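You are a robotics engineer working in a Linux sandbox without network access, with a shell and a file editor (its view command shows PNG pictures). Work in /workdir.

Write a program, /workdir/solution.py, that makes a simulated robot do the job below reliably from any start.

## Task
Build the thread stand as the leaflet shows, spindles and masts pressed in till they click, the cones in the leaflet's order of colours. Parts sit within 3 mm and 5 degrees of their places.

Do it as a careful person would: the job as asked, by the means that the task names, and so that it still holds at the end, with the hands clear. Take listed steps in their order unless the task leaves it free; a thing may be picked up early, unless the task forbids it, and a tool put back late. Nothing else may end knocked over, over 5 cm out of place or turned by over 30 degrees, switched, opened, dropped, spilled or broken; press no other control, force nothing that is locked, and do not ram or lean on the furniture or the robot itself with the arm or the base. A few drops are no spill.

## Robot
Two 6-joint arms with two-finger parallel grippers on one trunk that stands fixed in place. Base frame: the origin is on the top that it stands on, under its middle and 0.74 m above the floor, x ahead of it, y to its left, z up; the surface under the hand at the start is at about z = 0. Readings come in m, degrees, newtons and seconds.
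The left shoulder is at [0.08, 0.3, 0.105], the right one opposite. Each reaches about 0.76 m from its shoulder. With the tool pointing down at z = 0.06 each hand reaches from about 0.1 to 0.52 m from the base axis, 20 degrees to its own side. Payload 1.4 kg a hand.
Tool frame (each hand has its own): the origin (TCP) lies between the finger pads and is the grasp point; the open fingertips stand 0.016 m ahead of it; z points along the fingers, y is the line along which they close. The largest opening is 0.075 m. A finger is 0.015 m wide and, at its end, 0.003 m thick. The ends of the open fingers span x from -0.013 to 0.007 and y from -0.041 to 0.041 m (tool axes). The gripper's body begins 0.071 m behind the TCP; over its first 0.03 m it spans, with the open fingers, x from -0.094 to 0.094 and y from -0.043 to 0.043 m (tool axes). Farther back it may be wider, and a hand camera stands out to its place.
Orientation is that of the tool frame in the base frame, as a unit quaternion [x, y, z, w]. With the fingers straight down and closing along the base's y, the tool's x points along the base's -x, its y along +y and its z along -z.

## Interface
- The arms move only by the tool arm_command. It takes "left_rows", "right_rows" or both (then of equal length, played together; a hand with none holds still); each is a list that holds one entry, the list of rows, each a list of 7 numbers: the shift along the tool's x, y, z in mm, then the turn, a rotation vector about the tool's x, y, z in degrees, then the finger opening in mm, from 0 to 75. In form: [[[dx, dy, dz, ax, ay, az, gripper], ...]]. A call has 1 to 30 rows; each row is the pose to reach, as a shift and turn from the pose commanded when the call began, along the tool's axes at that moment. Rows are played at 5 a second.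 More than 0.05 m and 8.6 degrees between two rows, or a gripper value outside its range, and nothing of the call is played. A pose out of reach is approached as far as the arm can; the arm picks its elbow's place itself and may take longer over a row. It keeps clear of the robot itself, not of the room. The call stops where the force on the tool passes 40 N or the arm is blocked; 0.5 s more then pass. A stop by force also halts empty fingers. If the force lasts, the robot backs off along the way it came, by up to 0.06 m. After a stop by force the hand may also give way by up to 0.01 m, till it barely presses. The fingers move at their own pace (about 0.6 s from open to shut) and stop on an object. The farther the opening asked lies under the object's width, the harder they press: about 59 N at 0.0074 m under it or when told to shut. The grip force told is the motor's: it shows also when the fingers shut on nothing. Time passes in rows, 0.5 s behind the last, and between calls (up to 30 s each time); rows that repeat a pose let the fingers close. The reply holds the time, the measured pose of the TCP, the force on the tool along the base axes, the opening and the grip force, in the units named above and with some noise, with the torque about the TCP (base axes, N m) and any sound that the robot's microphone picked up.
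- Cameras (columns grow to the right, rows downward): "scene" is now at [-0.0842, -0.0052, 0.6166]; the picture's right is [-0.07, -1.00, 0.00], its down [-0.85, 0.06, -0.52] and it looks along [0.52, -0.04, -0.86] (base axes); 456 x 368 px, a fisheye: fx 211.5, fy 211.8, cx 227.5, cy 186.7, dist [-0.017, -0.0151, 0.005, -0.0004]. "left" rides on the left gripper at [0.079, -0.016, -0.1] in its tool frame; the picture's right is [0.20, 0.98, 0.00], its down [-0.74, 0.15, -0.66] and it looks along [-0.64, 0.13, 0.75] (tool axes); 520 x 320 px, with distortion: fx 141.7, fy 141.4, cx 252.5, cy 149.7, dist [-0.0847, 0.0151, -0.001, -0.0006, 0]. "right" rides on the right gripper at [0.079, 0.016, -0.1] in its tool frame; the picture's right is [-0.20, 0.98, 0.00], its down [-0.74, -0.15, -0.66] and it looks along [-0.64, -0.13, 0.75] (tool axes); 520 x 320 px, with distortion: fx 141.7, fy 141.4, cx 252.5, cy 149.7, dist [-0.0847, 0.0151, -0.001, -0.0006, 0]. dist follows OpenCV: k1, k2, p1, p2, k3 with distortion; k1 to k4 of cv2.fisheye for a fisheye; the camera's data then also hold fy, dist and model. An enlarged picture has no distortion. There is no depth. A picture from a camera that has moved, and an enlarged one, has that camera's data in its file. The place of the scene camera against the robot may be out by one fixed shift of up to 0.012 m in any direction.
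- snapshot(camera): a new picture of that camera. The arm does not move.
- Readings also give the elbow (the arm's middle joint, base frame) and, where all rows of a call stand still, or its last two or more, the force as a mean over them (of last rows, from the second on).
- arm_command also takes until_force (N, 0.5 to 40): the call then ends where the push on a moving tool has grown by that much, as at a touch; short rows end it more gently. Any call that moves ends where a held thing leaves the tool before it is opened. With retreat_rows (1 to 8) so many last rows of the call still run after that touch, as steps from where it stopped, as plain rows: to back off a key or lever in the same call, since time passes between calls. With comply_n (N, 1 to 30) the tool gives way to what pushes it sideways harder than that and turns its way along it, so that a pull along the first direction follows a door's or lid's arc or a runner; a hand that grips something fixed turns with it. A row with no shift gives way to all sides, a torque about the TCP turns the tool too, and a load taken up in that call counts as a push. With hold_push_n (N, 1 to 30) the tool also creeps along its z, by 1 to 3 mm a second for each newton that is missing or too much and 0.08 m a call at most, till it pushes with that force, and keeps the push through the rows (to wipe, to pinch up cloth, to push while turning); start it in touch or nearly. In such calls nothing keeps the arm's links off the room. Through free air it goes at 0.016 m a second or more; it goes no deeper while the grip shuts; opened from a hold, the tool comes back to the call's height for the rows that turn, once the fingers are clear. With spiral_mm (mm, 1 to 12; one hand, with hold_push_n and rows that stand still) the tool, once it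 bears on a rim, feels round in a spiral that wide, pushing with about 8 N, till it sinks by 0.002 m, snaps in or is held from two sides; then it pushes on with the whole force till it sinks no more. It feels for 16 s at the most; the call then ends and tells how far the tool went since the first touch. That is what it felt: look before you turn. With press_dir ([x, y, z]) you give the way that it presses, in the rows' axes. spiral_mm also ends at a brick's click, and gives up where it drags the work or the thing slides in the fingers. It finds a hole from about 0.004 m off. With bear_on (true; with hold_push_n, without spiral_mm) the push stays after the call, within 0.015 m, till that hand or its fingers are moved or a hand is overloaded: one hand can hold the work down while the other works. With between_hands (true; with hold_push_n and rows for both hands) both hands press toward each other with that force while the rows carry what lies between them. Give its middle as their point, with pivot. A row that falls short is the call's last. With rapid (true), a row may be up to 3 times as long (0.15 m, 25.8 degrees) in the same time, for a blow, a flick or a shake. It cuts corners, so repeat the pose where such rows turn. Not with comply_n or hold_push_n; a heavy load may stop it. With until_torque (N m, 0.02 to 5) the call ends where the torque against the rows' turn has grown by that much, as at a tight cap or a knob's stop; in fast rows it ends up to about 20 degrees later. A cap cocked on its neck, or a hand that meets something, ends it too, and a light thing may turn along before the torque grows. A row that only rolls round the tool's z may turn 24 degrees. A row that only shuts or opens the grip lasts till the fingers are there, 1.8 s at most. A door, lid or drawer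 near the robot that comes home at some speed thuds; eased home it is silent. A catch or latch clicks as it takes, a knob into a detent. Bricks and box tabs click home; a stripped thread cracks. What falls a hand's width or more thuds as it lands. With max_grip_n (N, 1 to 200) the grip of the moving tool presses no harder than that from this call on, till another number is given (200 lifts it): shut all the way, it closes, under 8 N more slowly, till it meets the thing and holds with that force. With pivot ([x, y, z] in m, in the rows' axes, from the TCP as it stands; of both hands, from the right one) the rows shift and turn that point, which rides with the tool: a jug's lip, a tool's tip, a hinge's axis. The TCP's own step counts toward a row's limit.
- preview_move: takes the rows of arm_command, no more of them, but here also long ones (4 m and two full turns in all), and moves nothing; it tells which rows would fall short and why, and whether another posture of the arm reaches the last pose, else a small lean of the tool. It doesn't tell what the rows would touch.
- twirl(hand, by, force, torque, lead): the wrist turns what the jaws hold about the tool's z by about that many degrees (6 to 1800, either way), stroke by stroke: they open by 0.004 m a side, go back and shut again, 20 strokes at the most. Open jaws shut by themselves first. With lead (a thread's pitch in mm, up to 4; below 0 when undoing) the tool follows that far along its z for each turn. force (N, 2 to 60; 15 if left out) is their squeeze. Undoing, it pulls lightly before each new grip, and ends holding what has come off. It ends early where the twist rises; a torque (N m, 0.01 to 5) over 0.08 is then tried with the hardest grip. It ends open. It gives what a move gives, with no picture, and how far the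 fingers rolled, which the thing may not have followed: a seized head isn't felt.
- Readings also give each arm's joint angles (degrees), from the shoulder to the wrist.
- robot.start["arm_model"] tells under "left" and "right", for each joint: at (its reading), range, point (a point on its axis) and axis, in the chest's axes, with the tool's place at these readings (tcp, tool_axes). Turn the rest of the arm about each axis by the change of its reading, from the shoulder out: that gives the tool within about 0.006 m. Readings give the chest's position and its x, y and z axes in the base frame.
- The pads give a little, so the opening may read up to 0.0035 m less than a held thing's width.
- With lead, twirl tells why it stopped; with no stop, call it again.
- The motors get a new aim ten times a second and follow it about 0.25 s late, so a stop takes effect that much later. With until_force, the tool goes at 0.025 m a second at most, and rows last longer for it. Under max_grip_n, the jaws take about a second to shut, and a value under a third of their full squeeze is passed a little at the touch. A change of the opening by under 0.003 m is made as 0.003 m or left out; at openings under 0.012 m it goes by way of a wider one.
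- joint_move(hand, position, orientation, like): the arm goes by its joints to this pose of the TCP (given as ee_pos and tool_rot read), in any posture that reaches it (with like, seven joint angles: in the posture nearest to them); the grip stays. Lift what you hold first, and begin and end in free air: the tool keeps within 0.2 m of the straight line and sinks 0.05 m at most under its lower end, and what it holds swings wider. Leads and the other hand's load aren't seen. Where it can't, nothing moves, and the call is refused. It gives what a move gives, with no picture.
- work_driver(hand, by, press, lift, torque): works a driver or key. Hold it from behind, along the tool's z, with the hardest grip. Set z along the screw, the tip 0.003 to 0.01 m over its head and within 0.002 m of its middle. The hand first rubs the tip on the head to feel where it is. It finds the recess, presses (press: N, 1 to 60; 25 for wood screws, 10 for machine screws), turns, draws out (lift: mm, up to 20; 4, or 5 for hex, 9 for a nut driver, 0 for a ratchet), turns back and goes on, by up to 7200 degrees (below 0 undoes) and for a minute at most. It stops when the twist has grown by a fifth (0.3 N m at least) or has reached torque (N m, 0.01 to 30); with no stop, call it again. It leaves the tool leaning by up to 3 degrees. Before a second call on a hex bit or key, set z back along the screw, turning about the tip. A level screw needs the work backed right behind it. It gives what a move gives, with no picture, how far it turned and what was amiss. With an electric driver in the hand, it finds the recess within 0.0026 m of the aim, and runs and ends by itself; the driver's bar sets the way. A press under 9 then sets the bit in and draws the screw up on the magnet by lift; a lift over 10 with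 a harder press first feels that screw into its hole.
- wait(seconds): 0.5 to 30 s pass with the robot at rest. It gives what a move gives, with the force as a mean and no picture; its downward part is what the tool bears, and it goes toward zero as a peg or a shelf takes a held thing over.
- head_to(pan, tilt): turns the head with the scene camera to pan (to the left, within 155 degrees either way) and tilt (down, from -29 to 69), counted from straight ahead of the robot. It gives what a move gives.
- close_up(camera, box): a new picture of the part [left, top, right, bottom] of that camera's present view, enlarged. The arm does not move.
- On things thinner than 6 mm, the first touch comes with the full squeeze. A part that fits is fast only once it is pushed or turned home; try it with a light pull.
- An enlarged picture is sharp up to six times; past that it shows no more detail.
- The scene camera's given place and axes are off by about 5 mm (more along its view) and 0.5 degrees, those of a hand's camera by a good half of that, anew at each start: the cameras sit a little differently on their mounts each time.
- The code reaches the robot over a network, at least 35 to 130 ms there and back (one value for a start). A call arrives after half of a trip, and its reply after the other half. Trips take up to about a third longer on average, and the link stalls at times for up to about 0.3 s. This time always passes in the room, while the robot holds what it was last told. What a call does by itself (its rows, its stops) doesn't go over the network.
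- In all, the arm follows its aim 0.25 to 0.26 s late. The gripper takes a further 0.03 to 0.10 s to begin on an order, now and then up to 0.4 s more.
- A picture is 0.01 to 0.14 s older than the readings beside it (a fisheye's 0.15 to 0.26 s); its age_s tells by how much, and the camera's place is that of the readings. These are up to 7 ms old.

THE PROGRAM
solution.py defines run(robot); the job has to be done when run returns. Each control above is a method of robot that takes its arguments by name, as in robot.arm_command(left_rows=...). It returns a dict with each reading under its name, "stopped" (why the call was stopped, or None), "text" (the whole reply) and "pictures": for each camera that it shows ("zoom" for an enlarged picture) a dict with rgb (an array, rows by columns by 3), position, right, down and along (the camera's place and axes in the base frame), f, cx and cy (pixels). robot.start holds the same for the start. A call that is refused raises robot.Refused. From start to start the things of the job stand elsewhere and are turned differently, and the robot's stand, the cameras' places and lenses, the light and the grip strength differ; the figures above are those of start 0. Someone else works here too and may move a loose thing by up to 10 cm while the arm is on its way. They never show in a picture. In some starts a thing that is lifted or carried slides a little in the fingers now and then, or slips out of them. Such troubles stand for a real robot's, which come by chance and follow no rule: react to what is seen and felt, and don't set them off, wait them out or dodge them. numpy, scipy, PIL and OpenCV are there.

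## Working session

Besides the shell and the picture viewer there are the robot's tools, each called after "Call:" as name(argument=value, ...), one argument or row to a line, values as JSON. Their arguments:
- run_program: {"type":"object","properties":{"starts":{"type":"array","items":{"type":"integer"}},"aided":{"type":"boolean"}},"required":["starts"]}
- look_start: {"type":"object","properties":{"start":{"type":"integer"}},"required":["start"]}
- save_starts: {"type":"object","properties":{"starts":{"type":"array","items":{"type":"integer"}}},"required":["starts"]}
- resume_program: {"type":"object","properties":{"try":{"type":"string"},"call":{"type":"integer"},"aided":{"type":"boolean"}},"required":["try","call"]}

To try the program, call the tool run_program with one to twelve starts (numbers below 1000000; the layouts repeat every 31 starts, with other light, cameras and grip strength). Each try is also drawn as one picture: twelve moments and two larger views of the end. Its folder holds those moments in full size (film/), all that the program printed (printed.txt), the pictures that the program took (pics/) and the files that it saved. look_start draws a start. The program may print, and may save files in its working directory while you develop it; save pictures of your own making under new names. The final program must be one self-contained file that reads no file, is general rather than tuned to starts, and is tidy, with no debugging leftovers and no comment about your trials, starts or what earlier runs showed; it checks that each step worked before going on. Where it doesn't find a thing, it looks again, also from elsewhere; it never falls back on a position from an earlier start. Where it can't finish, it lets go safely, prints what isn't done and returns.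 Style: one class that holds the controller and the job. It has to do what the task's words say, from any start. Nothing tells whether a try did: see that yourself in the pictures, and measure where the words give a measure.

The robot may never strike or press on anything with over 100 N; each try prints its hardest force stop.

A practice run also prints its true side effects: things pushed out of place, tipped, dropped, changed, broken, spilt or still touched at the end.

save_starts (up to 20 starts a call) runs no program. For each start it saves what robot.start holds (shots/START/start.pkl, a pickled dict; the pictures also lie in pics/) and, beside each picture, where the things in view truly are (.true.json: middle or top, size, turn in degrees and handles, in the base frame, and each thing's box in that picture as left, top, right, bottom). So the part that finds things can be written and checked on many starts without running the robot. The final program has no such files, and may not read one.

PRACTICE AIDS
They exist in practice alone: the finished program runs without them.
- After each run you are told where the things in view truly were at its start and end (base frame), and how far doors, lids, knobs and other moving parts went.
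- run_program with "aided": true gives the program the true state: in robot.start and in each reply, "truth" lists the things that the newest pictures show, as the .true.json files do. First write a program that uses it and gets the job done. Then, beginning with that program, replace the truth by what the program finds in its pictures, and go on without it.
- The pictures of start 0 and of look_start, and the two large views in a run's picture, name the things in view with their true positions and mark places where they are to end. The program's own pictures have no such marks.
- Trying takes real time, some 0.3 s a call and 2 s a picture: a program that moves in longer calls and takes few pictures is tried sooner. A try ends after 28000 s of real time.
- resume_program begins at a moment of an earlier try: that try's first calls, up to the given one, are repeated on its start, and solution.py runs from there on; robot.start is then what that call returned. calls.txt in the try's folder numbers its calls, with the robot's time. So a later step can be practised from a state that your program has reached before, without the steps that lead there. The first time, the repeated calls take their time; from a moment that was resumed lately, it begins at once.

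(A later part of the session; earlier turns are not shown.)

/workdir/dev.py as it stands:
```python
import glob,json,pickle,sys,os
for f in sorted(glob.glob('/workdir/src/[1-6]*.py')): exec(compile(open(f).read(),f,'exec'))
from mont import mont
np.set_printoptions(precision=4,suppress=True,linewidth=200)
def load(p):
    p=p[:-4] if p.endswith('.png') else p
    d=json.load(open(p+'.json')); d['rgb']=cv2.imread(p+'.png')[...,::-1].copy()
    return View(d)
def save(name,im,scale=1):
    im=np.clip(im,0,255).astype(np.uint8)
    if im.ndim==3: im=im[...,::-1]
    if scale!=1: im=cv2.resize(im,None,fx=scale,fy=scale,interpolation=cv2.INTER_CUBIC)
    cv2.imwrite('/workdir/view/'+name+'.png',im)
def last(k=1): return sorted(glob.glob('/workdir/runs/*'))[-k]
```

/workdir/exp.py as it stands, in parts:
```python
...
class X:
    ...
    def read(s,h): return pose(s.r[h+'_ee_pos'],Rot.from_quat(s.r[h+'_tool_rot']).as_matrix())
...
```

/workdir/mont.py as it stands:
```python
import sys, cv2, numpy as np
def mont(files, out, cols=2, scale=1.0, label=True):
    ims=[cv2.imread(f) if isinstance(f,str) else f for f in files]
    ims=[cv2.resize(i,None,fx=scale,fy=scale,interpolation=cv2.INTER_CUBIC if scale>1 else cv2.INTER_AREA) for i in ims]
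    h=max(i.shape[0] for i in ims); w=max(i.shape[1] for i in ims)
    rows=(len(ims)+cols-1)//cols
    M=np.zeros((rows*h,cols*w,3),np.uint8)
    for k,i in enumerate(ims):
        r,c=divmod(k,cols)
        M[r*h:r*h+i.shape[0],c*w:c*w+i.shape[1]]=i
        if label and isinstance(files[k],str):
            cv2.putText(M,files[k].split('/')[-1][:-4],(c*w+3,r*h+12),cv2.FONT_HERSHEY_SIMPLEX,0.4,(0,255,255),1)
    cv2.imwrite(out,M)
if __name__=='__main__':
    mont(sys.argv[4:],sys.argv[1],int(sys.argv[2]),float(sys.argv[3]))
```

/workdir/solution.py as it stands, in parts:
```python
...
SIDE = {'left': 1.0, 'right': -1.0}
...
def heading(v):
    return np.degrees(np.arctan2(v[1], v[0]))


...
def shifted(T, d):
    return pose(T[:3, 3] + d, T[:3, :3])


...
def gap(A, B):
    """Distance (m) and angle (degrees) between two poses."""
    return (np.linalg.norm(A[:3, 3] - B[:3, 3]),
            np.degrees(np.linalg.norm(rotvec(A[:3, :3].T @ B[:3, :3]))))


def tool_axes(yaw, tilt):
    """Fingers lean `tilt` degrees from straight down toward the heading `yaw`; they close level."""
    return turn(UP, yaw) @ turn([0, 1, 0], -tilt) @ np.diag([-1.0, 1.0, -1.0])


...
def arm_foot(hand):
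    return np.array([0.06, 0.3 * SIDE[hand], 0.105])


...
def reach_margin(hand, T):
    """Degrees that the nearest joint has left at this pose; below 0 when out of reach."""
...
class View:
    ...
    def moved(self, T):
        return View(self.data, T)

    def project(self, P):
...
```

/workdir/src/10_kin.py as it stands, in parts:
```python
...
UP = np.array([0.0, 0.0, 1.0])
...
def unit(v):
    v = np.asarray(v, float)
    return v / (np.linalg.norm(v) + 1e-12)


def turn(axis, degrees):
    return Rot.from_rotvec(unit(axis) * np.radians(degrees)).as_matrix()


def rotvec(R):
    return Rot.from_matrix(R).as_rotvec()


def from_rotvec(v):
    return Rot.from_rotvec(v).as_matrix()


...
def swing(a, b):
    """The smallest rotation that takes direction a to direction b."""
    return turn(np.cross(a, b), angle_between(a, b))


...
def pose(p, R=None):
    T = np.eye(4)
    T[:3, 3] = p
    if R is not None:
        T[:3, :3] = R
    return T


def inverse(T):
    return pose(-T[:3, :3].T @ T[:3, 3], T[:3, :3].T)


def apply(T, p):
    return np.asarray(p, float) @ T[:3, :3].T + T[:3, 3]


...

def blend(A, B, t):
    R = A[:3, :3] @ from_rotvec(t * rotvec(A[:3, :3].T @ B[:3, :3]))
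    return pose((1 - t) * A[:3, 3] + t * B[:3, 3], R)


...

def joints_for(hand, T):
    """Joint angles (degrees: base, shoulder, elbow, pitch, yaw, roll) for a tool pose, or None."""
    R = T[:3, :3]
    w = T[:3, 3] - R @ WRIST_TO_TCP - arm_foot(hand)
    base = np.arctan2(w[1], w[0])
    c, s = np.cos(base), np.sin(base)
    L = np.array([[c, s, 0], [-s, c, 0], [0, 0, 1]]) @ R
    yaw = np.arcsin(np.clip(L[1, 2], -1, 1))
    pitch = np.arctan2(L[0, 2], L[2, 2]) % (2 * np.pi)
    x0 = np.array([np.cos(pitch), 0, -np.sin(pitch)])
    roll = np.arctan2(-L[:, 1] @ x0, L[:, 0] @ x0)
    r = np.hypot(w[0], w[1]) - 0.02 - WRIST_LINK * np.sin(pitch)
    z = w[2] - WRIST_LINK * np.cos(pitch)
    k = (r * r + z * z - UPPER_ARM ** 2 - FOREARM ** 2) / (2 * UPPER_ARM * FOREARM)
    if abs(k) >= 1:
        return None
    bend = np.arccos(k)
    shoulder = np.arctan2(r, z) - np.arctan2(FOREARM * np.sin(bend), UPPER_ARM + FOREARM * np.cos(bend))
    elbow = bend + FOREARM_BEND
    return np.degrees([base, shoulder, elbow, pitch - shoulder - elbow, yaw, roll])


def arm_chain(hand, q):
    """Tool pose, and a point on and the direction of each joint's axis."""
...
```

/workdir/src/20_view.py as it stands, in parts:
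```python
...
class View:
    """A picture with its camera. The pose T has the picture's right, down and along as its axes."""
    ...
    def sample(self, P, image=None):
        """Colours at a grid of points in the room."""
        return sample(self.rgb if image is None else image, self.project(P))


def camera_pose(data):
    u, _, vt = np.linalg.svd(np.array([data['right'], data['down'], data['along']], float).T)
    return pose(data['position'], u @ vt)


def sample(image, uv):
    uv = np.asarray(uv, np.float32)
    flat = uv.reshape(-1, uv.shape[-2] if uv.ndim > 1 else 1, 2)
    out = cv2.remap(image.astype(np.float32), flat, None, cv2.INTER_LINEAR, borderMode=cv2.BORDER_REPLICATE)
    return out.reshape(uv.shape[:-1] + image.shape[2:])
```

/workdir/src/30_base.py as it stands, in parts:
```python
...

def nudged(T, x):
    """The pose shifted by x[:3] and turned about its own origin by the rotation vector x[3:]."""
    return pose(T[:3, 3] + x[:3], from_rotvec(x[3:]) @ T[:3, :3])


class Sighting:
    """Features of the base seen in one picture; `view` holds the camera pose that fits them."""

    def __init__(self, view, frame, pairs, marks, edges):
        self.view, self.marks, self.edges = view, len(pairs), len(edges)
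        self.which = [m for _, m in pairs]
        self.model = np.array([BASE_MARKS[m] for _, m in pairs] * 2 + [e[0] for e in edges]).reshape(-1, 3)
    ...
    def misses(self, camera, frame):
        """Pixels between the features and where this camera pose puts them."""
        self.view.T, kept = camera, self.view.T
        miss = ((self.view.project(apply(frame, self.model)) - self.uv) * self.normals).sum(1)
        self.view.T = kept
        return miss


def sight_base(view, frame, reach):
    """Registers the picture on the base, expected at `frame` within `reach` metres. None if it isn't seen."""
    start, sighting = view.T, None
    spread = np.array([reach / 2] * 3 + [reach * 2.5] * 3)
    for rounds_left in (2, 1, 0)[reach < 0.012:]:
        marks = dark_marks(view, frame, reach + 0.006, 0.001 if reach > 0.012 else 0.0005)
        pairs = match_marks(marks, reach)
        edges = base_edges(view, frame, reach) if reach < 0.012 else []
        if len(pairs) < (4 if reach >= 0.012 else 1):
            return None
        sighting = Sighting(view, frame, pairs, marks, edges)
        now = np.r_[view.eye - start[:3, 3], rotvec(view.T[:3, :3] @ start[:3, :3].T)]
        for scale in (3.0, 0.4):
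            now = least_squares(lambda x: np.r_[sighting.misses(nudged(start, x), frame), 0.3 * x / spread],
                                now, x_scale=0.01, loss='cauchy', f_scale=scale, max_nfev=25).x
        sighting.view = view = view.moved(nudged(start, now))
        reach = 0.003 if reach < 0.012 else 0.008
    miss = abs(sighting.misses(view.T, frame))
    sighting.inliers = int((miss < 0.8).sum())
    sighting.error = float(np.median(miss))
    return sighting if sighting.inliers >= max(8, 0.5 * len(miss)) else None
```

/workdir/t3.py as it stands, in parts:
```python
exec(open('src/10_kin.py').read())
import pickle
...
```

```bash
cd /workdir; python3 - <<'EOF'
s=open('src/10_kin.py').read()
s=s.replace('''def turn(axis, degrees):
    return Rot.from_rotvec(unit(axis) * np.radians(degrees)).as_matrix()


def rotvec(R):
    return Rot.from_matrix(R).as_rotvec()


def from_rotvec(v):
    return Rot.from_rotvec(v).as_matrix()
''','''def cross(a, b):
    return np.array([a[1] * b[2] - a[2] * b[1], a[2] * b[0] - a[0] * b[2], a[0] * b[1] - a[1] * b[0]])


def from_rotvec(v):
    return cv2.Rodrigues(np.array(v, float))[0]


def rotvec(R):
    return cv2.Rodrigues(np.ascontiguousarray(R))[0].ravel()


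def turn(axis, degrees):
    return from_rotvec(unit(axis) * np.radians(degrees))
''').replace("turn(np.cross(a, b)","turn(cross(a, b)")
s=s.replace('''def blend(A''','''def nudged(T, x):
    """The pose shifted by x[:3] and turned about its own origin by the rotation vector x[3:]."""
    return pose(T[:3, 3] + x[:3], from_rotvec(x[3:]) @ T[:3, :3])


def difference(A, B):
    """What `nudged` needs to take pose B to pose A."""
    return np.r_[A[:3, 3] - B[:3, 3], rotvec(A[:3, :3] @ B[:3, :3].T)]


def blend(A''')
open('src/10_kin.py','w').write(s)
s=open('src/30_base.py').read()
s=s.replace('''def nudged(T, x):
    """The pose shifted by x[:3] and turned about its own origin by the rotation vector x[3:]."""
    return pose(T[:3, 3] + x[:3], from_rotvec(x[3:]) @ T[:3, :3])


''','')
s=s.replace("now = np.r_[view.eye - start[:3, 3], rotvec(view.T[:3, :3] @ start[:3, :3].T)]","now = difference(view.T, start)")
s=s.replace('''        return miss

''','''        return miss

    def information(self, frame):
        """How well these features fix the camera's pose (inverse covariance of a nudge)."""
        miss = self.misses(self.view.T, frame)
        J = np.array([self.misses(nudged(self.view.T, 1e-4 * e), frame) - miss for e in np.eye(6)]).T / 1e-4
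        J = J[abs(miss) < 0.8] / 0.25
        return J.T @ J

''',1)
s=s.replace('''    return sighting if sighting.inliers >= max(8, 0.5 * len(miss)) else None''','''    return sighting if sighting.inliers >= max(8, 0.5 * len(miss)) else None''')
open('src/30_base.py','w').write(s)
EOF
cat > src/35_arm.py <<'EOF'


# ---------------------------------------------------------------- what is known of an arm

def joint_twists(points, axes, at):
    """Columns: motion of the point `at` and turn of the tool for one radian of each joint."""
    return np.vstack([np.cross(axes, at - points).T, axes.T])


class ArmState:
    """Command, reading and calibration of one arm.

    The readings come from the motors. A Kalman filter learns from sightings of the base how the hand
    truly lies: joint offsets, sag under gravity, play, and a local rest that fades as the arm moves on.
    """
    DEGREE = np.pi / 180
    SPREAD = np.r_[np.array([0.7, 0.7, 1.2, 2.5, 1.5, 1.5]) * DEGREE,
                   np.array([0.05, 0.3, 0.2, 0.5, 0.8, 0.1]) * DEGREE,
                   np.full(6, 0.04 * DEGREE), np.full(6, 0.012),
                   np.full(3, 0.003), np.full(3, 0.4 * DEGREE), np.full(3, 0.008), np.full(3, 0.6 * DEGREE),
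                   np.full(3, 0.002), np.full(3, 0.25 * DEGREE),
                   np.full(3, 0.0007), np.full(3, 0.15 * DEGREE)]
    LOCAL = np.s_[-6:]
    PLAY = np.array([0.12, 0.05, 0.02, 0.02, 0.07, 0.05]) * DEGREE
    MIDDLE = np.array([0.0, 20.0, 80.0, 45.0, 0.0, 0.0])

    def __init__(self, hand, start):
        self.hand = hand
        self.sense = np.zeros(6)
        self.q = None
        self.x = np.zeros(len(self.SPREAD))
        self.x[12:18] = -self.PLAY
        self.P = np.diag(self.SPREAD ** 2)
        self.update(start)
        self.command = self.read.copy()
        self.lens = start['pictures'][hand]
        self.given_mount = inverse(self.read) @ camera_pose(self.lens)
        self.mount = self.given_mount.copy()
        self.opening = 0.075
        self.lag = np.array([0.3, 0.6, 0.75, 0.45, 0.45, 0.5])

    def update(self, reply):
        hand = self.hand
        self.read = pose(reply[hand + '_ee_pos'], Rot.from_quat(reply[hand + '_tool_rot']).as_matrix())
        self.width = reply[hand + '_gripper_width']
        self.force = np.array(reply.get(hand + '_mean force', reply[hand + '_force']), float)
        q = joints_for(hand, self.read, clamp=True)
        if self.q is not None:
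            step = q - self.q
            self.sense = np.clip(self.sense + np.sign(step) * np.maximum(abs(step) - 0.06, 0) / 0.15, -1, 1)
            keep = np.exp(-np.linalg.norm(step) / 25.0)
            self.x[self.LOCAL] *= keep
            self.P[self.LOCAL] *= keep
            self.P[:, self.LOCAL] *= keep
            self.P[self.LOCAL, self.LOCAL] += np.diag(self.SPREAD[self.LOCAL] ** 2 * (1 - keep ** 2))
        self.q = q

    def camera_at(self, q):
        """True pose of the hand's camera at these joint readings, and its change with each state."""
        T, points, axes = arm_chain(self.hand, q)
        masses = np.array([[0, 0, 0], (points[1] + points[2]) / 2, (points[2] + points[3]) / 2,
                           (points[3] + points[4]) / 2, points[4], apply(T, [-0.04, 0, -0.09])])
        weights = np.array([0, 13.7, 9.8, 4.4, 3.9, 5.9])
        load = np.array([-cross(weights[j:] @ (masses[j:] - points[j]), UP) @ axes[j] for j in range(6)])
        causes = np.hstack([np.diag(v) for v in (np.ones(6), load - [0, 6, 5, 0.5, 0, 0], self.sense,
                                                 np.radians(q - self.MIDDLE))])
        T, points, axes = arm_chain(self.hand, q + np.degrees(causes @ self.x[:24]))
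        camera = T @ self.given_mount
        eye, R, still = camera[:3, 3], T[:3, :3], np.zeros((3, 3))
        links = np.diff(points[1:5], axis=0)
        links /= np.linalg.norm(links, axis=1, keepdims=True)
        rest = np.hstack([np.vstack([R, still]), np.vstack([still, R]), np.vstack([np.eye(3), still]),
                          joint_twists(points[[0, 0, 0]], np.eye(3), eye), np.vstack([links.T, still]),
                          joint_twists(points[1:4], links, eye), np.eye(6)])
        return nudged(camera, rest @ self.x[24:]), np.hstack([joint_twists(points, axes, eye) @ causes, rest])

    def tool_at(self, q):
        return self.camera_at(q)[0] @ inverse(self.mount)

    @property
    def tool(self):
        """Where the tool truly is."""
        return self.tool_at(self.q)

    def reading_for(self, T):
        """The pose that the readings show when the tool truly is at T."""
        guess = T
        for _ in range(3):
            q = joints_for(self.hand, guess, clamp=True)
            guess = T @ inverse(self.tool_at(q)) @ arm_chain(self.hand, q)[0]
        return guess

    def joints_of(self, picture):
        return joints_for(self.hand, camera_pose(picture) @ inverse(self.given_mount), clamp=True)

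    def doubt(self, point):
        """About how far (m) the camera's idea of a point may be out."""
        camera, H = self.camera_at(self.q)
        d = point - camera[:3, 3]
        G = np.hstack([np.eye(3), np.cross(np.eye(3), d).T]) @ H
        return float(np.sqrt(np.trace(G @ self.P @ G.T)))

    def learn(self, q, seen, information):
        """Takes in a camera pose seen at the joint readings q."""
        noise = np.linalg.inv(information + np.diag([1e2] * 3 + [1e1] * 3)) + np.diag([1e-4] * 3 + [3e-4] * 3) ** 2
        before = self.x.copy()
        for _ in range(3):
            camera, H = self.camera_at(q)
            gain = self.P @ H.T @ np.linalg.inv(H @ self.P @ H.T + noise)
            self.x = before + gain @ (difference(seen, camera) + H @ (self.x - before))
        self.P = self.P - gain @ H @ self.P
        self.P = (self.P + self.P.T) / 2
EOF
python3 - <<'EOF'
s=open('/workdir/src/10_kin.py').read()
s=s.replace("def joints_for(hand, T):","def joints_for(hand, T, clamp=False):").replace('''    if abs(k) >= 1:
        return None
    bend = np.arccos(k)''','''    if abs(k) >= 1 and not clamp:
        return None
    bend = np.arccos(np.clip(k, -1, 1))''')
open('/workdir/src/10_kin.py','w').write(s)
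EOF
cat > t8.py <<'EOF'
from dev import *
np.set_printoptions(precision=2)
for run in ['005_start10','005_start7']:
  st,log=pickle.load(open(f'runs/{run}/log.pkl','rb'))
  F=pose([0.3675,-0.1,0.03])
  for h in ['right','left']:
    a=ArmState(h,st);o=[];dq=[]
    for hh,r in log:
        if hh!=h: continue
        p=r['pictures']['zoom'];q=a.joints_of(p);T=arm_chain(h,q)[0]
        a.update({h+'_ee_pos':T[:3,3],h+'_tool_rot':Rot.from_matrix(T[:3,:3]).as_quat(),h+'_gripper_width':0,h+'_force':[0,0,0]})
        dq.append(joints_for(h,r['cmd'])-q)
        C=a.camera_at(q)[0];d=a.doubt(F[:3,3])
        s=sight_base(View(p,C),F,min(0.05,2.5*d+0.004))
        if s is None: o.append('-');continue
        e=difference(s.view.T@inverse(a.mount),a.tool_at(q))
        a.learn(q,s.view.T,s.information(F))
        o.append('%.1f/%.1f(%.0f)'%(np.linalg.norm(e[:3])*1000,np.degrees(np.linalg.norm(e[3:])),d*1000))
    print(run,h,' '.join(o));print(np.median(np.abs(dq),0),np.max(np.abs(dq),0),np.mean(dq,0))
EOF
python3 t8.py
```

```text
005_start10 right 17.8/3.9(27) 2.8/0.6(7) 3.0/0.5(7) 2.1/0.2(3) 1.0/0.2(3) 0.6/0.2(2) 1.6/0.3(3) 0.4/0.2(2) 1.7/0.1(2) - 0.4/0.1(2) 0.7/0.2(2) 0.7/0.2(2) 0.5/0.1(2) 1.4/0.4(2) 0.6/0.0(2) 0.7/0.2(2) 1.2/0.1(2) 0.8/0.2(2) 0.8/0.2(2) 0.9/0.2(2) 1.0/0.3(2) 0.6/0.1(2) 1.2/0.3(2) 0.7/0.1(2) 0.9/0.1(2)
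[0.32 0.5  0.4  0.34 0.45 0.45] [0.69 1.08 1.25 0.9  0.85 1.04] [ 0.12  0.24 -0.18  0.2  -0.   -0.01]
005_start10 left 6.0/1.4(32) 1.6/0.1(2) 1.8/0.4(4) 3.8/0.3(5) - 1.6/0.3(5) 1.8/0.2(3) 0.8/0.2(2) 0.7/0.2(2) 0.4/0.2(2) 0.7/0.1(2) 0.5/0.2(3) 0.6/0.1(2) - 0.7/0.1(2) 1.1/0.1(2) 0.5/0.1(2) 0.7/0.2(2) 0.7/0.1(2) 0.9/0.2(3) 1.0/0.1(2) 0.4/0.1(2) 0.8/0.2(2) - 0.7/0.2(2) 0.5/0.1(2)
[0.24 0.57 0.52 0.37 0.41 0.43] [0.56 1.28 1.43 1.19 0.81 1.04] [-0.06 -0.01 -0.06  0.02  0.12  0.02]
005_start7 right 26.4/5.4(27) 1.5/0.8(7) 2.6/0.6(7) 2.2/0.3(3) 1.1/0.2(3) 0.4/0.2(2) 1.0/0.3(3) 0.7/0.3(2) 1.9/0.2(2) 0.8/0.2(2) 0.4/0.0(2) 1.1/0.1(2) 1.4/0.3(2) 1.2/0.3(2) 1.3/0.3(2) 1.3/0.1(2) 1.6/0.2(2) 1.2/0.1(2) 0.7/0.3(2) 0.9/0.1(2) 1.0/0.3(2) 0.9/0.3(2) 1.4/0.2(2) 1.0/0.2(2) 0.7/0.2(2) 0.3/0.1(2)
[0.29 0.57 0.51 0.51 0.44 0.53] [0.77 1.23 1.32 1.14 0.9  0.93] [ 0.04  0.11  0.12  0.    0.   -0.02]
005_start7 left 11.9/2.2(32) 1.6/0.3(2) 2.4/0.3(4) 2.5/0.1(5) - 2.9/0.3(6) 1.0/0.1(3) 1.1/0.2(2) 1.3/0.1(2) 0.5/0.1(2) 0.5/0.1(2) 1.4/0.3(3) 0.7/0.1(2) 0.8/0.1(2) 0.7/0.1(2) 0.9/0.1(2) 0.5/0.1(2) 0.4/0.2(2) 0.5/0.1(2) 1.0/0.3(3) 0.8/0.1(2) 0.6/0.1(2) 1.1/0.2(2) 0.5/0.2(2) 0.7/0.2(2) 0.2/0.0(2)
[0.17 0.66 0.6  0.44 0.55 0.4 ] [0.7  1.56 2.72 1.86 0.87 0.87] [-0.01 -0.12 -0.08  0.06  0.   -0.12]
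```

```bash
cd /workdir; cat > exp.py <<'EOF'

import time,pickle
np.set_printoptions(precision=2,suppress=True,linewidth=200)
class X:
    def __init__(s,robot):
        s.robot=robot; s.arms={h:ArmState(h,robot.start) for h in SIDE}; s.log=[]
    def call(s,name,**k):
        r=getattr(s.robot,name)(**k); s.r=r
        for a in s.arms.values(): a.update(r)
        ex=[l for l in r['text'].split('\n') if not l.startswith(('left_','right_','chest','head','clock','right joints','left joints'))]
        if ex or r['stopped']: print('   ',ex,r['stopped'])
        return r
    def play(s,h,poses,**k):
        a=s.arms[h]
        for i in range(0,len(poses),30):
            rows=[]
            for T in poses[i:i+30]:
                D=inverse(a.command)@T
                rows.append([*(D[:3,3]*1000).tolist(),*np.degrees(rotvec(D[:3,:3])).tolist(),a.opening*1000])
            s.call('arm_command',**{h+'_rows':[rows]},**k); a.command=T
    def go(s,h,T,step=0.035,hold=1,true=True,**k):
        a=s.arms[h]
        if true: T=a.reading_for(T)
        d,an=gap(a.command,T); n=max(1,int(np.ceil(max(d/step,an/7))))
        s.play(h,[blend(a.command,T,(i+1)/n) for i in range(n)]+[T]*hold,**k)
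    def zoom(s,cam,P,pad=8):
        v=s.scene if cam=='scene' else View(s.arms[cam].lens,s.arms[cam].camera_at(s.arms[cam].q)[0])
        uv=v.project(P); lo=np.maximum(uv.min(0)-pad,0); hi=np.minimum(uv.max(0)+pad,[v.w,v.h])
        p=s.robot.close_up(camera=cam,box=[int(lo[0]),int(lo[1]),int(hi[0]),int(hi[1])])['pictures']['zoom']
        return View(p,v.T if cam=='scene' else s.arms[cam].camera_at(s.arms[cam].joints_of(p))[0])
    def register(s,h):
        a=s.arms[h]; v=s.zoom(h,apply(s.base,BASE_CORNERS),20)
        g=sight_base(v,s.base,min(0.05,2.5*a.doubt(s.base[:3,3])+0.004))
        if g is None: print('no base'); return
        q=a.joints_of(v.data); e=difference(g.view.T@inverse(a.mount),a.tool_at(q))
        a.learn(q,g.view.T,g.information(s.base)); return e
    def begin(s,hands=('right','left')):
        s.call('head_to',pan=-5,tilt=55)
        s.scene=View(s.robot.snapshot(camera='scene')['pictures']['scene'])
        t=[t for t in s.robot.start['truth'] if t['name']=='stand base'][0]
        s.base=pose([*t['centre'][:2],0.03],turn(UP,t['yaw']+90))@pose([0.0095,0,0])
        s.go('right',pose([0.21,-0.5,0.28],tool_axes(-30,40)),true=False)
        s.go('left',pose([0.3,0.4,0.28],tool_axes(20,40)),true=False)
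        s.scene=s.scene.moved(sight_base(s.zoom('scene',apply(s.base,BASE_CORNERS)),s.base,0.04).view.T)
        for h in hands:
            sg=SIDE[h]; s.go(h,pose([0.3,0.2*sg,0.28],tool_axes(-20*sg,35)))
            for p,yaw,tilt in [([0.03,0.05*sg,0.22],0,30),([0.0,-0.03*sg,0.18],25,40),([0.05,0.1*sg,0.17],-20,20),([0.0,0.0,0.15],0,25)]:
                p=apply(s.base,p)
                T=pose(p,tool_axes(heading(p-arm_foot(h))+yaw*sg,tilt))
                while reach_margin(h,T)<3: tilt+=3; T=pose(p,tool_axes(heading(p-arm_foot(h))+yaw*sg,tilt))
                s.go(h,T); s.register(h)
            s.go(h,pose([0.3,0.2*sg,0.28],tool_axes(-20*sg,35)))
    def lagq(s,h):
        a=s.arms[h]; return joints_for(h,a.command,True)-a.q
EOF
cat > main.py <<'EOF'
def run(robot):
    x=X(robot); x.begin(); pics={}
    for h in SIDE:
        a=x.arms[h]; sg=SIDE[h]
        p=apply(x.base,[0.03,0.12*sg,0.12]); x.go(h,pose(p+[0,0,0.05],tool_axes(heading(p-arm_foot(h)),25))); x.go(h,pose(p,tool_axes(heading(p-arm_foot(h)),18)))
        for o in (0.075,0.04,0.015):
            a.opening=o; x.play(h,[a.command]*4)
            v=x.zoom(h,apply(a.tool,[[0,-o/2,0.016],[0,o/2,0.016],[0,0,-0.01]]),20); pics[h,o]=(v.data,a.width,a.given_mount)
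        a.opening=0.075
        x.go(h,pose([0.3,0.2*sg,0.3],tool_axes(-20*sg,40)))
    R,L=x.arms['right'],x.arms['left']
    x.go('left',pose([0.3,0.2,0.3],tool_axes(-80,30)))
    for k,(T,o) in enumerate([(pose([0.33,-0.03,0.17],tool_axes(0,20)),0.075),(pose([0.33,-0.03,0.17],tool_axes(0,20)),0.0),(pose([0.3,-0.03,0.17],tool_axes(100,20)),0.075),(pose([0.3,-0.03,0.17],tool_axes(100,20)),0.02)]):
        R.opening=o; x.go('right',T,hold=3); x.register('right'); x.register('left')
        v=x.zoom('left',apply(R.tool,[[0.09,0,0.02],[-0.1,0,0.02],[-0.1,0,-0.2],[0.09,0,-0.15]]),8); pics['side',k]=(v.data,v.T,R.tool)
    x.go('left',pose([0.3,0.4,0.28],tool_axes(20,40)))
    h='right';R.opening=0.0
    p=apply(x.base,[0.025,0,0.03]);T=pose(p,tool_axes(30,35))
    x.go(h,shifted(T,[0,0,0.08]));x.go(h,T);x.register(h)
    log=[]
    for dz in [-0.01]*9+[0.015]*6:
        x.go(h,shifted(R.command,[0,0,dz]),true=False,hold=2)
        print(R.tool[:3,3]*1000,'lag',x.lagq(h),'F',R.force,x.r['right_moment']); log.append((R.q,x.lagq(h),R.force,x.r['right_moment']))
        if x.r['stopped']: break
    x.go(h,shifted(T,[0,0,0.02]))
    x.go(h,shifted(T,[0,0,-0.04]),until_force=6,step=0.01,hold=0); print('until',R.read[:3,3]*1000,R.command[:3,3]*1000,R.force)
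    R.command=R.read.copy()
    x.go(h,shifted(R.command,[0,0,0.04]),true=False);print('after',x.lagq(h),(R.read[:3,3]-R.command[:3,3])*1000)
    r=x.call('joint_move',hand=h,position=R.command[:3,3].tolist(),orientation=Rot.from_matrix(R.command[:3,:3]).as_quat().tolist());print('jm',r['clock'],x.lagq(h),(R.read[:3,3]-R.command[:3,3])*1000)
    rng=np.random.default_rng(0)
    for mode in ['dither','dither2','dither3']:
        for k in range(5):
            T=nudged(R.command,np.r_[rng.normal(0,0.004,3),0,0,0]);q=joints_for(h,T)
            seq={'dither':[2,2,-1.7,-1.7,1.4,1.4,-1.1,-1.1,0.8,0.8,-0.5,-0.5,0,0],'dither2':[3,-3,2.7,-2.7,2.4,-2.4,2.1,-2.1,1.8,-1.8,1.5,-1.5,1.2,-1.2,0.8,-0.4,0,0],'dither3':[1.8,-1.8,1.8,-1.8,1.5,-1.5,1.5,-1.5,1.2,-1.2,0,0]}[mode]
            x.play(h,[arm_chain(h,q+u*R.lag*[1,1,-1,1,1,1])[0] for u in seq]);print(mode,x.lagq(h),(R.read[:3,3]-T[:3,3])*1000)
    pickle.dump((pics,log),open('log.pkl','wb'))
EOF
cat src/[1-3]*.py exp.py main.py > solution.py
```

```text
(no output)
```

Call:
run_program(
  starts=[10,7],
  aided=true,
)

```text
start 10: the program ran to its end; ended at 155 s after 98 calls; force stops 0; side effects: none; picture: runs/006_start10/film.png
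truly, at the start (base frame, m): stand base middle [0.358, -0.1, 0.018], turned -90.0 degrees; cone holder middle [0.48, 0.046, 0.031], turned 0.0 degrees; machine cone middle [0.128, 0.161, 0.019], turned 90.0 degrees; cone holder middle [0.47, -0.216, 0.031], turned 34.0 degrees; machine cone middle [0.423, 0.222, 0.054], turned -117.0 degrees; cone holder middle [0.478, -0.066, 0.031], turned -17.0 degrees; machine cone middle [0.226, 0.132, 0.054], turned 166.0 degrees; cone holder middle [0.445, -0.416, 0.031], turned 179.0 degrees; machine cone middle [0.335, 0.135, 0.054], turned 150.0 degrees; cone holder middle [0.57, -0.373, 0.031], turned 95.0 degrees; machine cone middle [0.501, 0.166, 0.054], turned -113.0 degrees; guide bar middle [0.245, -0.1, 0.024], turned -90.0 degrees; spindle middle [0.244, -0.35, 0.071], turned 0.0 degrees; spindle middle [0.286, -0.35, 0.071], turned 0.0 degrees; spindle middle [0.328, -0.35, 0.071], turned 0.0 degrees; spindle middle [0.37, -0.35, 0.071], turned 0.0 degrees
truly, at the end (base frame, m): stand base middle [0.358, -0.1, 0.018], turned -90.0 degrees; cone holder middle [0.48, 0.046, 0.031], turned 0.0 degrees; machine cone middle [0.128, 0.161, 0.019], turned 90.0 degrees; cone holder middle [0.47, -0.216, 0.031], turned 34.0 degrees; machine cone middle [0.423, 0.222, 0.054], turned -117.0 degrees; cone holder middle [0.478, -0.066, 0.031], turned -17.0 degrees; machine cone middle [0.226, 0.132, 0.054], turned 166.0 degrees; cone holder middle [0.445, -0.416, 0.031], turned 179.0 degrees; machine cone middle [0.335, 0.135, 0.054], turned 150.0 degrees; cone holder middle [0.57, -0.373, 0.031], turned 95.0 degrees; machine cone middle [0.501, 0.166, 0.054], turned -113.0 degrees; guide bar middle [0.245, -0.1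, 0.024], turned -90.0 degrees; mast middle [0.451, -0.344, 0.104], turned 0.0 degrees; mast middle [0.496, -0.35, 0.104], turned 0.0 degrees; thread stand board middle [0.465, -0.1, 0.003], turned -90.0 degrees; bar rest middle [0.245, -0.1, 0.012], turned -90.0 degrees
 -0.24  0.35] F [-0.2  -0.27  7.65] [-0.03, 0.14, 0.01]
[421.89 -83.47  28.08] lag [0.03 2.63 1.87 4.63 0.28 0.36] F [-0.41 -0.9   8.41] [-0.09, 0.12, 0.0]
[424.25 -82.55  25.26] lag [0.13 3.45 2.52 3.69 0.25 0.39] F [ 1.3   0.38 15.41] [-0.96, 1.8, -0.01]
[424.08 -82.26  24.46] lag [0.03 4.89 3.33 1.45 0.33 0.33] F [-0.22 -1.26 23.11] [-1.4, 2.74, 0.04]
[424.37 -82.59  25.69] lag [0.14 2.79 2.09 4.79 0.24 0.4 ] F [ 2.95  1.49 10.65] [-0.63, 1.23, -0.02]
[423.86 -83.    27.23] lag [0.11 0.84 1.09 7.18 0.37 0.36] F [3.26 0.98 1.21] [0.01, 0.02, -0.02]
[419.58 -86.22  31.71] lag [ 0.04 -0.14  0.51  7.09  0.73  0.25] F [ 5.45  2.02 -1.46] [0.02, -0.04, -0.02]
[412.94 -91.85  39.87] lag [ 0.12 -0.3   0.19  5.29  0.99  0.32] F [ 3.58  1.49 -1.96] [0.03, -0.04, -0.03]
[403.75 -97.38  48.68] lag [ 0.2  -0.36  0.16  2.47  0.68  0.45] F [ 1.39  0.71 -0.77] [0.01, -0.1, -0.02]
[ 393.13 -103.36   53.85] lag [ 0.18 -0.55 -0.72  0.54  0.52  0.48] F [-0.49 -0.66 -1.86] [-0.05, -0.07, -0.02]
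    ["stopped in row 7 (right hand): the force on the tool changed by as much as was asked; the commanded pose now lies on the row's line, as far along as the tool got"] stopped in row 7 (right hand): the force on the tool changed by as much as was asked; the commanded pose now lies on the row's line, as far along as the tool got
until [398.1 -91.8  56.6] [392.23 -91.07  27.86] [-0.8 -0.2 -0.4]
after [ 0.01 -0.67 -0.58 -0.25 -0.11  0.08] [-3.4 -1.9 -8.6]
jm 100.8 [ 0.17 -0.66 -0.45 -0.14 -0.21  0.08] [-2.1 -2.  -7.5]
dither [-0.16 -0.06 -0.07 -0.29  0.19 -0.  ] [-1.5  -0.27 -1.46]
dither [-0.07  0.11 -0.31 -0.05 -0.04  0.  ] [-1.72 -0.33 -1.41]
dither [-0.06 -0.24 -0.   -0.03  0.09 -0.06] [-0.24  0.08 -1.69]
dither [-0.17  0.04 -0.51  0.38 -0.06 -0.07] [-1.58  0.68 -2.16]
dither [-0.1  -0.19  0.05  0.13 -0.01  0.13] [ 0.22  0.85 -0.67]
dither2 [-0.11  0.01  0.08 -0.23  0.05 -0.12] [-0.75  0.33  0.09]
dither2 [-0.1  -0.15 -0.22 -0.02  0.04 -0.  ] [-1.29 -0.14 -2.4 ]
dither2 [-0.15 -0.06 -0.08 -0.18  0.18  0.11] [-1.16 -0.18 -1.3 ]
dither2 [-0.02 -0.35 -0.01 -0.03 -0.    0.07] [-0.27 -0.06 -2.43]
dither2 [-0.09 -0.07  0.01  0.06  0.02  0.03] [-0.09  0.57 -0.31]
dither3 [-0.24 -0.07 -0.26  0.26  0.32 -0.  ] [-0.65  0.41 -1.57]
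dither3 [-0.15  0.03 -0.2   0.04  0.42 -0.03] [-0.61 -0.55 -0.99]
dither3 [ 0.14 -0.19 -0.04 -0.09 -0.28  0.01] [-0.4  -0.43 -1.63]
dither3 [-0.18  0.04 -0.21 -0.04  0.26  0.01] [-1.17 -0.19 -1.18]
dither3 [-0.12 -0.07 -0.13 -0.21 -0.01  0.2 ] [-1.55 -0.12 -1.74]

start 7: the program ran to its end; ended at 147 s after 98 calls; force stops 0; side effects: none; picture: runs/006_start7/film.png
truly, at the start (base frame, m): stand base middle [0.358, -0.1, 0.018], turned -90.0 degrees; cone holder middle [0.48, 0.046, 0.031], turned 0.0 degrees; machine cone middle [0.291, 0.128, 0.054], turned -53.0 degrees; cone holder middle [0.472, -0.076, 0.031], turned 64.0 degrees; machine cone middle [0.113, 0.152, 0.019], turned -106.0 degrees; cone holder middle [0.481, 0.197, 0.031], turned -160.0 degrees; machine cone middle [0.48, 0.12, 0.054], turned -79.0 degrees; cone holder middle [0.462, -0.183, 0.031], turned 14.0 degrees; machine cone middle [0.397, 0.205, 0.054], turned -3.0 degrees; cone holder middle [0.48, -0.246, 0.031], turned 0.0 degrees; machine cone middle [0.313, 0.222, 0.054], turned 11.0 degrees; guide bar middle [0.245, -0.1, 0.024], turned -90.0 degrees; spindle middle [0.244, -0.35, 0.071], turned 0.0 degrees; spindle middle [0.286, -0.35, 0.071], turned 0.0 degrees; spindle middle [0.328, -0.35, 0.071], turned 0.0 degrees; mast middle [0.454, -0.35, 0.104], turned 0.0 degrees
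truly, at the end (base frame, m): stand base middle [0.358, -0.1, 0.018], turned -90.0 degrees; cone holder middle [0.48, 0.046, 0.031], turned 0.0 degrees; machine cone middle [0.291, 0.128, 0.054], turned -53.0 degrees; cone holder middle [0.472, -0.076, 0.031], turned 64.0 degrees; machine cone middle [0.113, 0.152, 0.019], turned -106.0 degrees; cone holder middle [0.481, 0.197, 0.031], turned -160.0 degrees; machine cone middle [0.48, 0.12, 0.054], turned -79.0 degrees; cone holder middle [0.462, -0.183, 0.031], turned 14.0 degrees; machine cone middle [0.397, 0.205, 0.054], turned -3.0 degrees; cone holder middle [0.48, -0.246, 0.031], turned 0.0 degrees; machine cone middle [0.313, 0.222, 0.054], turned 11.0 degrees; guide bar middle [0.245, -0.1, 0.024], turned -90.0 degrees; mast middle [0.454, -0.35, 0.104], turned 0.0 degrees; mast middle [0.496, -0.35, 0.104], turned 0.0 degrees; thread stand board middle [0.465, -0.1, 0.003], turned -90.0 degrees; bar rest middle [0.245, -0.1, 0.012], turned -90.0 degrees
 0.28] F [-1.15 -1.16  9.09] [-0.06, 0.06, 0.03]
[421.67 -83.43  28.19] lag [0.12 2.76 2.07 3.8  0.2  0.33] F [ 0.04 -0.44  7.75] [-0.06, 0.13, -0.02]
[425.54 -81.63  23.4 ] lag [0.   3.12 2.55 3.81 0.57 0.27] F [ 1.13 -0.16 13.21] [-0.79, 1.5, 0.0]
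[425.64 -81.66  22.63] lag [-0.04  4.49  3.55  1.31  0.72  0.17] F [-1.09 -1.21 20.83] [-1.07, 2.16, 0.02]
[425.67 -81.55  23.73] lag [-0.07  2.41  2.17  4.87  0.77  0.17] F [1.28 0.49 8.76] [-0.43, 0.79, -0.02]
[424.5  -82.64  25.27] lag [0.02 0.54 1.32 6.79 0.7  0.21] F [3.52 1.28 0.58] [0.01, 0.0, -0.03]
[420.7  -86.79  29.89] lag [ 0.18 -0.56  1.02  6.24  0.86  0.26] F [ 4.7   2.48 -1.82] [0.03, -0.06, -0.03]
[413.2  -92.23  38.79] lag [ 0.19 -0.49  0.53  4.5   1.03  0.26] F [ 3.59  1.12 -2.05] [0.06, -0.04, -0.02]
[401.93 -99.46  45.96] lag [ 0.22 -0.12 -0.44  2.27  0.92  0.35] F [ 1.28  0.13 -0.93] [0.01, -0.07, -0.02]
[ 394.07 -103.54   52.32] lag [ 0.23 -0.75 -0.64  0.37  0.48  0.43] F [ 0.01  0.02 -2.18] [-0.06, -0.03, 0.0]
    ["stopped in row 6 (right hand): the force on the tool changed by as much as was asked; the commanded pose now lies on the row's line, as far along as the tool got"] stopped in row 6 (right hand): the force on the tool changed by as much as was asked; the commanded pose now lies on the row's line, as far along as the tool got
until [394.  -90.5  61.7] [390.89 -88.04  35.71] [-0.3  1.4  1.6]
after [ 0.09 -0.77 -0.49  0.08 -0.05  0.02] [-1.5 -1.6 -8. ]
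jm 94.6 [-0.02 -0.68 -0.41  0.04  0.01  0.08] [-1.6 -1.  -7. ]
dither [ 0.04  0.   -0.42  0.11  0.07 -0.13] [-1.1  -1.17 -2.46]
dither [-0.05  0.07 -0.02 -0.18  0.05 -0.19] [-0.82 -0.13 -0.11]
dither [-0.19 -0.14 -0.26 -0.13  0.12 -0.23] [-2.04  0.08 -2.89]
dither [ 0.1   0.26 -0.38  0.01 -0.19 -0.01] [-1.38 -1.02 -0.76]
dither [-0.02  0.02 -0.25 -0.06  0.02  0.06] [-1.18 -0.75 -1.57]
dither2 [ 0.04 -0.09 -0.37 -0.07 -0.08  0.04] [-1.65 -1.17 -3.11]
dither2 [-0.25  0.09 -0.3  -0.09  0.21 -0.22] [-2.09  0.06 -1.5 ]
dither2 [-0.19 -0.14 -0.39  0.17  0.28 -0.16] [-1.36 -0.18 -3.  ]
dither2 [-0.03 -0.32  0.13  0.3   0.05 -0.01] [ 1.33  0.94 -0.63]
dither2 [-0.21 -0.15 -0.03  0.02  0.13  0.07] [-0.59  0.77 -1.11]
dither3 [ 0.   -0.15 -0.23  0.19  0.04  0.1 ] [-0.25 -0.39 -1.97]
dither3 [-0.09 -0.04 -0.38  0.21  0.28 -0.14] [-0.81 -0.65 -2.19]
dither3 [-0.24 -0.3  -0.05  0.16  0.23 -0.19] [-0.3   1.07 -1.83]
dither3 [-0.05 -0.17 -0.17  0.13  0.18  0.1 ] [-0.17 -0.39 -1.88]
dither3 [-0.02 -0.12 -0.02  0.22  0.14  0.04] [ 0.75  0.08 -0.44]
```

```bash
cd /workdir; head -24 runs/006_start10/printed.txt;  head -24 runs/006_start7/printed.txt
```

```text
    ['left hand out of reach, approached as far as the arm can: row 3 (row 3: the arm would meet the other arm; short by 0.019 m and 3.0 degrees)'] None
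    ['left hand out of reach, approached as far as the arm can: row 5 (row 5: joint 4 at its end (1 is at the shoulder); short by 0.01 m and 2.0 degrees)'] None
    ['left hand out of reach, approached as far as the arm can: row 6 (row 6: joint 4 at its end (1 is at the shoulder); short by 0.002 m and 8.0 degrees)'] None
[392.31 -97.55  56.01] lag [-0.05  0.71  0.29 -0.44 -0.65  0.46] F [-0.08  0.45  1.77] [-0.01, 0.06, 0.0]
[393.71 -96.44  48.6 ] lag [-0.14  0.92  0.49 -0.37 -0.58  0.42] F [-0.07 -0.16  1.79] [-0.02, 0.04, 0.03]
[397.02 -94.49  47.38] lag [-0.13  1.79  1.11 -0.58 -0.59  0.43] F [-1.58 -0.7   6.59] [-0.06, 0.07, 0.02]
[400.77 -92.21  46.37] lag [-0.13  2.86  1.37 -0.23 -0.57  0.35] F [-3.23 -1.65 10.14] [-0.08, 0.05, -0.03]
[406.25 -88.66  45.9 ] lag [-0.22  3.69  1.89  0.3  -0.42  0.23] F [-4.89 -3.05 13.21] [-0.08, 0.07, -0.02]
[417.2  -85.12  34.03] lag [ 0.13  2.44  1.71  3.82 -0.24  0.35] F [-0.2  -0.27  7.65] [-0.03, 0.14, 0.01]
[421.89 -83.47  28.08] lag [0.03 2.63 1.87 4.63 0.28 0.36] F [-0.41 -0.9   8.41] [-0.09, 0.12, 0.0]
[424.25 -82.55  25.26] lag [0.13 3.45 2.52 3.69 0.25 0.39] F [ 1.3   0.38 15.41] [-0.96, 1.8, -0.01]
[424.08 -82.26  24.46] lag [0.03 4.89 3.33 1.45 0.33 0.33] F [-0.22 -1.26 23.11] [-1.4, 2.74, 0.04]
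[424.37 -82.59  25.69] lag [0.14 2.79 2.09 4.79 0.24 0.4 ] F [ 2.95  1.49 10.65] [-0.63, 1.23, -0.02]
[423.86 -83.    27.23] lag [0.11 0.84 1.09 7.18 0.37 0.36] F [3.26 0.98 1.21] [0.01, 0.02, -0.02]
[419.58 -86.22  31.71] lag [ 0.04 -0.14  0.51  7.09  0.73  0.25] F [ 5.45  2.02 -1.46] [0.02, -0.04, -0.02]
[412.94 -91.85  39.87] lag [ 0.12 -0.3   0.19  5.29  0.99  0.32] F [ 3.58  1.49 -1.96] [0.03, -0.04, -0.03]
[403.75 -97.38  48.68] lag [ 0.2  -0.36  0.16  2.47  0.68  0.45] F [ 1.39  0.71 -0.77] [0.01, -0.1, -0.02]
[ 393.13 -103.36   53.85] lag [ 0.18 -0.55 -0.72  0.54  0.52  0.48] F [-0.49 -0.66 -1.86] [-0.05, -0.07, -0.02]
    ["stopped in row 7 (right hand): the force on the tool changed by as much as was asked; the commanded pose now lies on the row's line, as far along as the tool got"] stopped in row 7 (right hand): the force on the tool changed by as much as was asked; the commanded pose now lies on the row's line, as far along as the tool got
until [398.1 -91.8  56.6] [392.23 -91.07  27.86] [-0.8 -0.2 -0.4]
after [ 0.01 -0.67 -0.58 -0.25 -0.11  0.08] [-3.4 -1.9 -8.6]
jm 100.8 [ 0.17 -0.66 -0.45 -0.14 -0.21  0.08] [-2.1 -2.  -7.5]
dither [-0.16 -0.06 -0.07 -0.29  0.19 -0.  ] [-1.5  -0.27 -1.46]
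dither [-0.07  0.11 -0.31 -0.05 -0.04  0.  ] [-1.72 -0.33 -1.41]
    ['left hand out of reach, approached as far as the arm can: row 3 (row 3: the arm would meet the other arm; short by 0.02 m and 4.0 degrees)'] None
    ['left hand out of reach, approached as far as the arm can: row 5 (row 5: joint 4 at its end (1 is at the shoulder); short by 0.017 m and 4.0 degrees)'] None
    ['left hand out of reach, approached as far as the arm can: row 7 (row 7: joint 4 at its end (1 is at the shoulder); short by 0.003 m and 7.0 degrees)'] None
[393.02 -98.75  55.19] lag [-0.04  1.   -0.23 -0.17 -0.34  0.22] F [-0.42  0.14  1.38] [-0.05, 0.03, 0.05]
[394.28 -98.    46.28] lag [-0.04  0.82  0.23 -0.45 -0.34  0.22] F [-0.12  0.13  1.36] [0.04, 0.02, 0.01]
[397.07 -96.2   45.1 ] lag [-0.03  1.71  0.94 -0.91 -0.38  0.34] F [-1.48 -0.74  6.31] [-0.04, 0.1, 0.01]
[400.98 -93.91  44.39] lag [-0.    2.49  1.85 -1.4  -0.37  0.31] F [-4.08 -1.61 10.29] [-0.09, 0.09, -0.02]
[405.94 -91.09  43.5 ] lag [ 0.12  3.45  2.17 -0.84 -0.58  0.33] F [-5.59 -2.64 13.51] [-0.08, 0.15, 0.04]
[418.21 -84.76  32.47] lag [ 0.17  1.98  2.28  2.93 -0.17  0.28] F [-1.15 -1.16  9.09] [-0.06, 0.06, 0.03]
[421.67 -83.43  28.19] lag [0.12 2.76 2.07 3.8  0.2  0.33] F [ 0.04 -0.44  7.75] [-0.06, 0.13, -0.02]
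[425.54 -81.63  23.4 ] lag [0.   3.12 2.55 3.81 0.57 0.27] F [ 1.13 -0.16 13.21] [-0.79, 1.5, 0.0]
[425.64 -81.66  22.63] lag [-0.04  4.49  3.55  1.31  0.72  0.17] F [-1.09 -1.21 20.83] [-1.07, 2.16, 0.02]
[425.67 -81.55  23.73] lag [-0.07  2.41  2.17  4.87  0.77  0.17] F [1.28 0.49 8.76] [-0.43, 0.79, -0.02]
[424.5  -82.64  25.27] lag [0.02 0.54 1.32 6.79 0.7  0.21] F [3.52 1.28 0.58] [0.01, 0.0, -0.03]
[420.7  -86.79  29.89] lag [ 0.18 -0.56  1.02  6.24  0.86  0.26] F [ 4.7   2.48 -1.82] [0.03, -0.06, -0.03]
[413.2  -92.23  38.79] lag [ 0.19 -0.49  0.53  4.5   1.03  0.26] F [ 3.59  1.12 -2.05] [0.06, -0.04, -0.02]
[401.93 -99.46  45.96] lag [ 0.22 -0.12 -0.44  2.27  0.92  0.35] F [ 1.28  0.13 -0.93] [0.01, -0.07, -0.02]
[ 394.07 -103.54   52.32] lag [ 0.23 -0.75 -0.64  0.37  0.48  0.43] F [ 0.01  0.02 -2.18] [-0.06, -0.03, 0.0]
    ["stopped in row 6 (right hand): the force on the tool changed by as much as was asked; the commanded pose now lies on the row's line, as far along as the tool got"] stopped in row 6 (right hand): the force on the tool changed by as much as was asked; the commanded pose now lies on the row's line, as far along as the tool got
until [394.  -90.5  61.7] [390.89 -88.04  35.71] [-0.3  1.4  1.6]
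after [ 0.09 -0.77 -0.49  0.08 -0.05  0.02] [-1.5 -1.6 -8. ]
jm 94.6 [-0.02 -0.68 -0.41  0.04  0.01  0.08] [-1.6 -1.  -7. ]
dither [ 0.04  0.   -0.42  0.11  0.07 -0.13] [-1.1  -1.17 -2.46]
dither [-0.05  0.07 -0.02 -0.18  0.05 -0.19] [-0.82 -0.13 -0.11]
```

```bash
cd /workdir; cat > t9.py <<'EOF'
from dev import *
np.set_printoptions(precision=2)
ims=[]
for run in ['006_start10','006_start7']:
    pics,log=pickle.load(open(f'runs/{run}/log.pkl','rb'))
    Tq=[];Lg=[]
    for q,lag,F,M in log:
        T,P,A=arm_chain('right',q);tau=joint_twists(P,A,T[:3,3]).T@np.r_[F,M];Tq.append(-tau);Lg.append(np.radians(lag))
        if run=='006_start10':print(-tau,lag)
    Tq=np.array(Tq);Lg=np.array(Lg);print('K',(Tq*Lg).sum(0)/(Lg*Lg).sum(0))
    for k,(d,w,M) in [(k,v) for k,v in pics.items() if k[0]!='side']:
        if run=='006_start7' and k[1]!=0.075: continue
        v=View(d,M);im=cv2.resize(np.clip(v.rgb[...,::-1]*1.3,0,255).astype(np.uint8),None,fx=1,fy=1)
        for s in(-1,1):
            for x in(-0.013,0.007):
                for y in (0,0.003):
                    u=v.project([x,s*(w/2+y),0.016]);cv2.circle(im,tuple(np.round(u).astype(int)),1,(0,0,255) if x>0 else (0,255,0),-1)
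            u=v.project([0,s*w/2,0]);cv2.circle(im,tuple(np.round(u).astype(int)),1,(255,255,0),-1)
        ims.append(im)
mont(ims,'view/a.png',3)
pics,log=pickle.load(open(f'runs/006_start10/log.pkl','rb'));ims=[]
for k in range(4):
    d,C,T=pics['side',k];v=View(d,inverse(T)@C)
    a=np.arange(-0.12,0.12,0.0005);z=np.arange(-0.22,0.03,0.0005)
    P=np.stack(np.broadcast_arrays(a[None,:],0,z[:,None]),-1) if k<2 else np.stack(np.broadcast_arrays(-0.03,a[None,:],z[:,None]),-1)
    im=np.ascontiguousarray(np.clip(v.sample(P)[...,::-1]*1.5,0,255).astype(np.uint8))
    for i in range(0,480,40):
        for j in range(0,500,40): cv2.circle(im,(i,j),3 if (i,j)==(240,440) else 1,(0,255,255),-1)
    print(v.eye);ims.append(im)
mont(ims,'view/b.png',4)
EOF
python3 t9.py
```

```text
[-0.17  0.61  0.62  0.19 -0.09 -0.04] [-0.05  0.71  0.29 -0.44 -0.65  0.46]
[ 0.01  0.62  0.54  0.14 -0.01  0.02] [-0.14  0.92  0.49 -0.37 -0.58  0.42]
[-0.12  2.32  1.71  0.36 -0.06  0.  ] [-0.13  1.79  1.11 -0.58 -0.59  0.43]
[-0.11  3.62  2.42  0.48 -0.04 -0.02] [-0.13  2.86  1.37 -0.23 -0.57  0.35]
[-0.    4.76  2.9   0.53 -0.01 -0.01] [-0.22  3.69  1.89  0.3  -0.42  0.23]
[ 0.04  2.91  2.54  0.9  -0.03 -0.03] [ 0.13  2.44  1.71  3.82 -0.24  0.35]
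[0.23 3.21 2.63 0.93 0.09 0.03] [0.03 2.63 1.87 4.63 0.28 0.36]
[ 0.17  4.34  3.97  0.52 -0.03 -0.1 ] [0.13 3.45 2.52 3.69 0.25 0.39]
[ 0.37  6.3   5.    0.22 -0.06 -0.13] [0.03 4.89 3.33 1.45 0.33 0.33]
[ 0.14  3.19  3.56  0.85 -0.02 -0.09] [0.14 2.79 2.09 4.79 0.24 0.4 ]
[0.4  0.7  1.5  0.81 0.15 0.01] [0.11 0.84 1.09 7.18 0.37 0.36]
[ 0.5  -0.18  1.37  0.97  0.21  0.03] [ 0.04 -0.14  0.51  7.09  0.73  0.25]
[ 0.28 -0.51  0.56  0.57  0.12 -0.  ] [ 0.12 -0.3   0.19  5.29  0.99  0.32]
[ 0.07 -0.13  0.3   0.32  0.07  0.02] [ 0.2  -0.36  0.16  2.47  0.68  0.45]
[ 0.14 -0.69 -0.85 -0.34  0.13  0.05] [ 0.18 -0.55 -0.72  0.54  0.52  0.48]
K [52.26 71.28 88.51  8.14  7.45 -2.62]
K [40.77 74.01 73.52  7.93  6.31  1.88]
[ 0.04  0.33 -0.19]
[ 0.04  0.33 -0.19]
[-0.37  0.02 -0.04]
[-0.37  0.02 -0.04]
```

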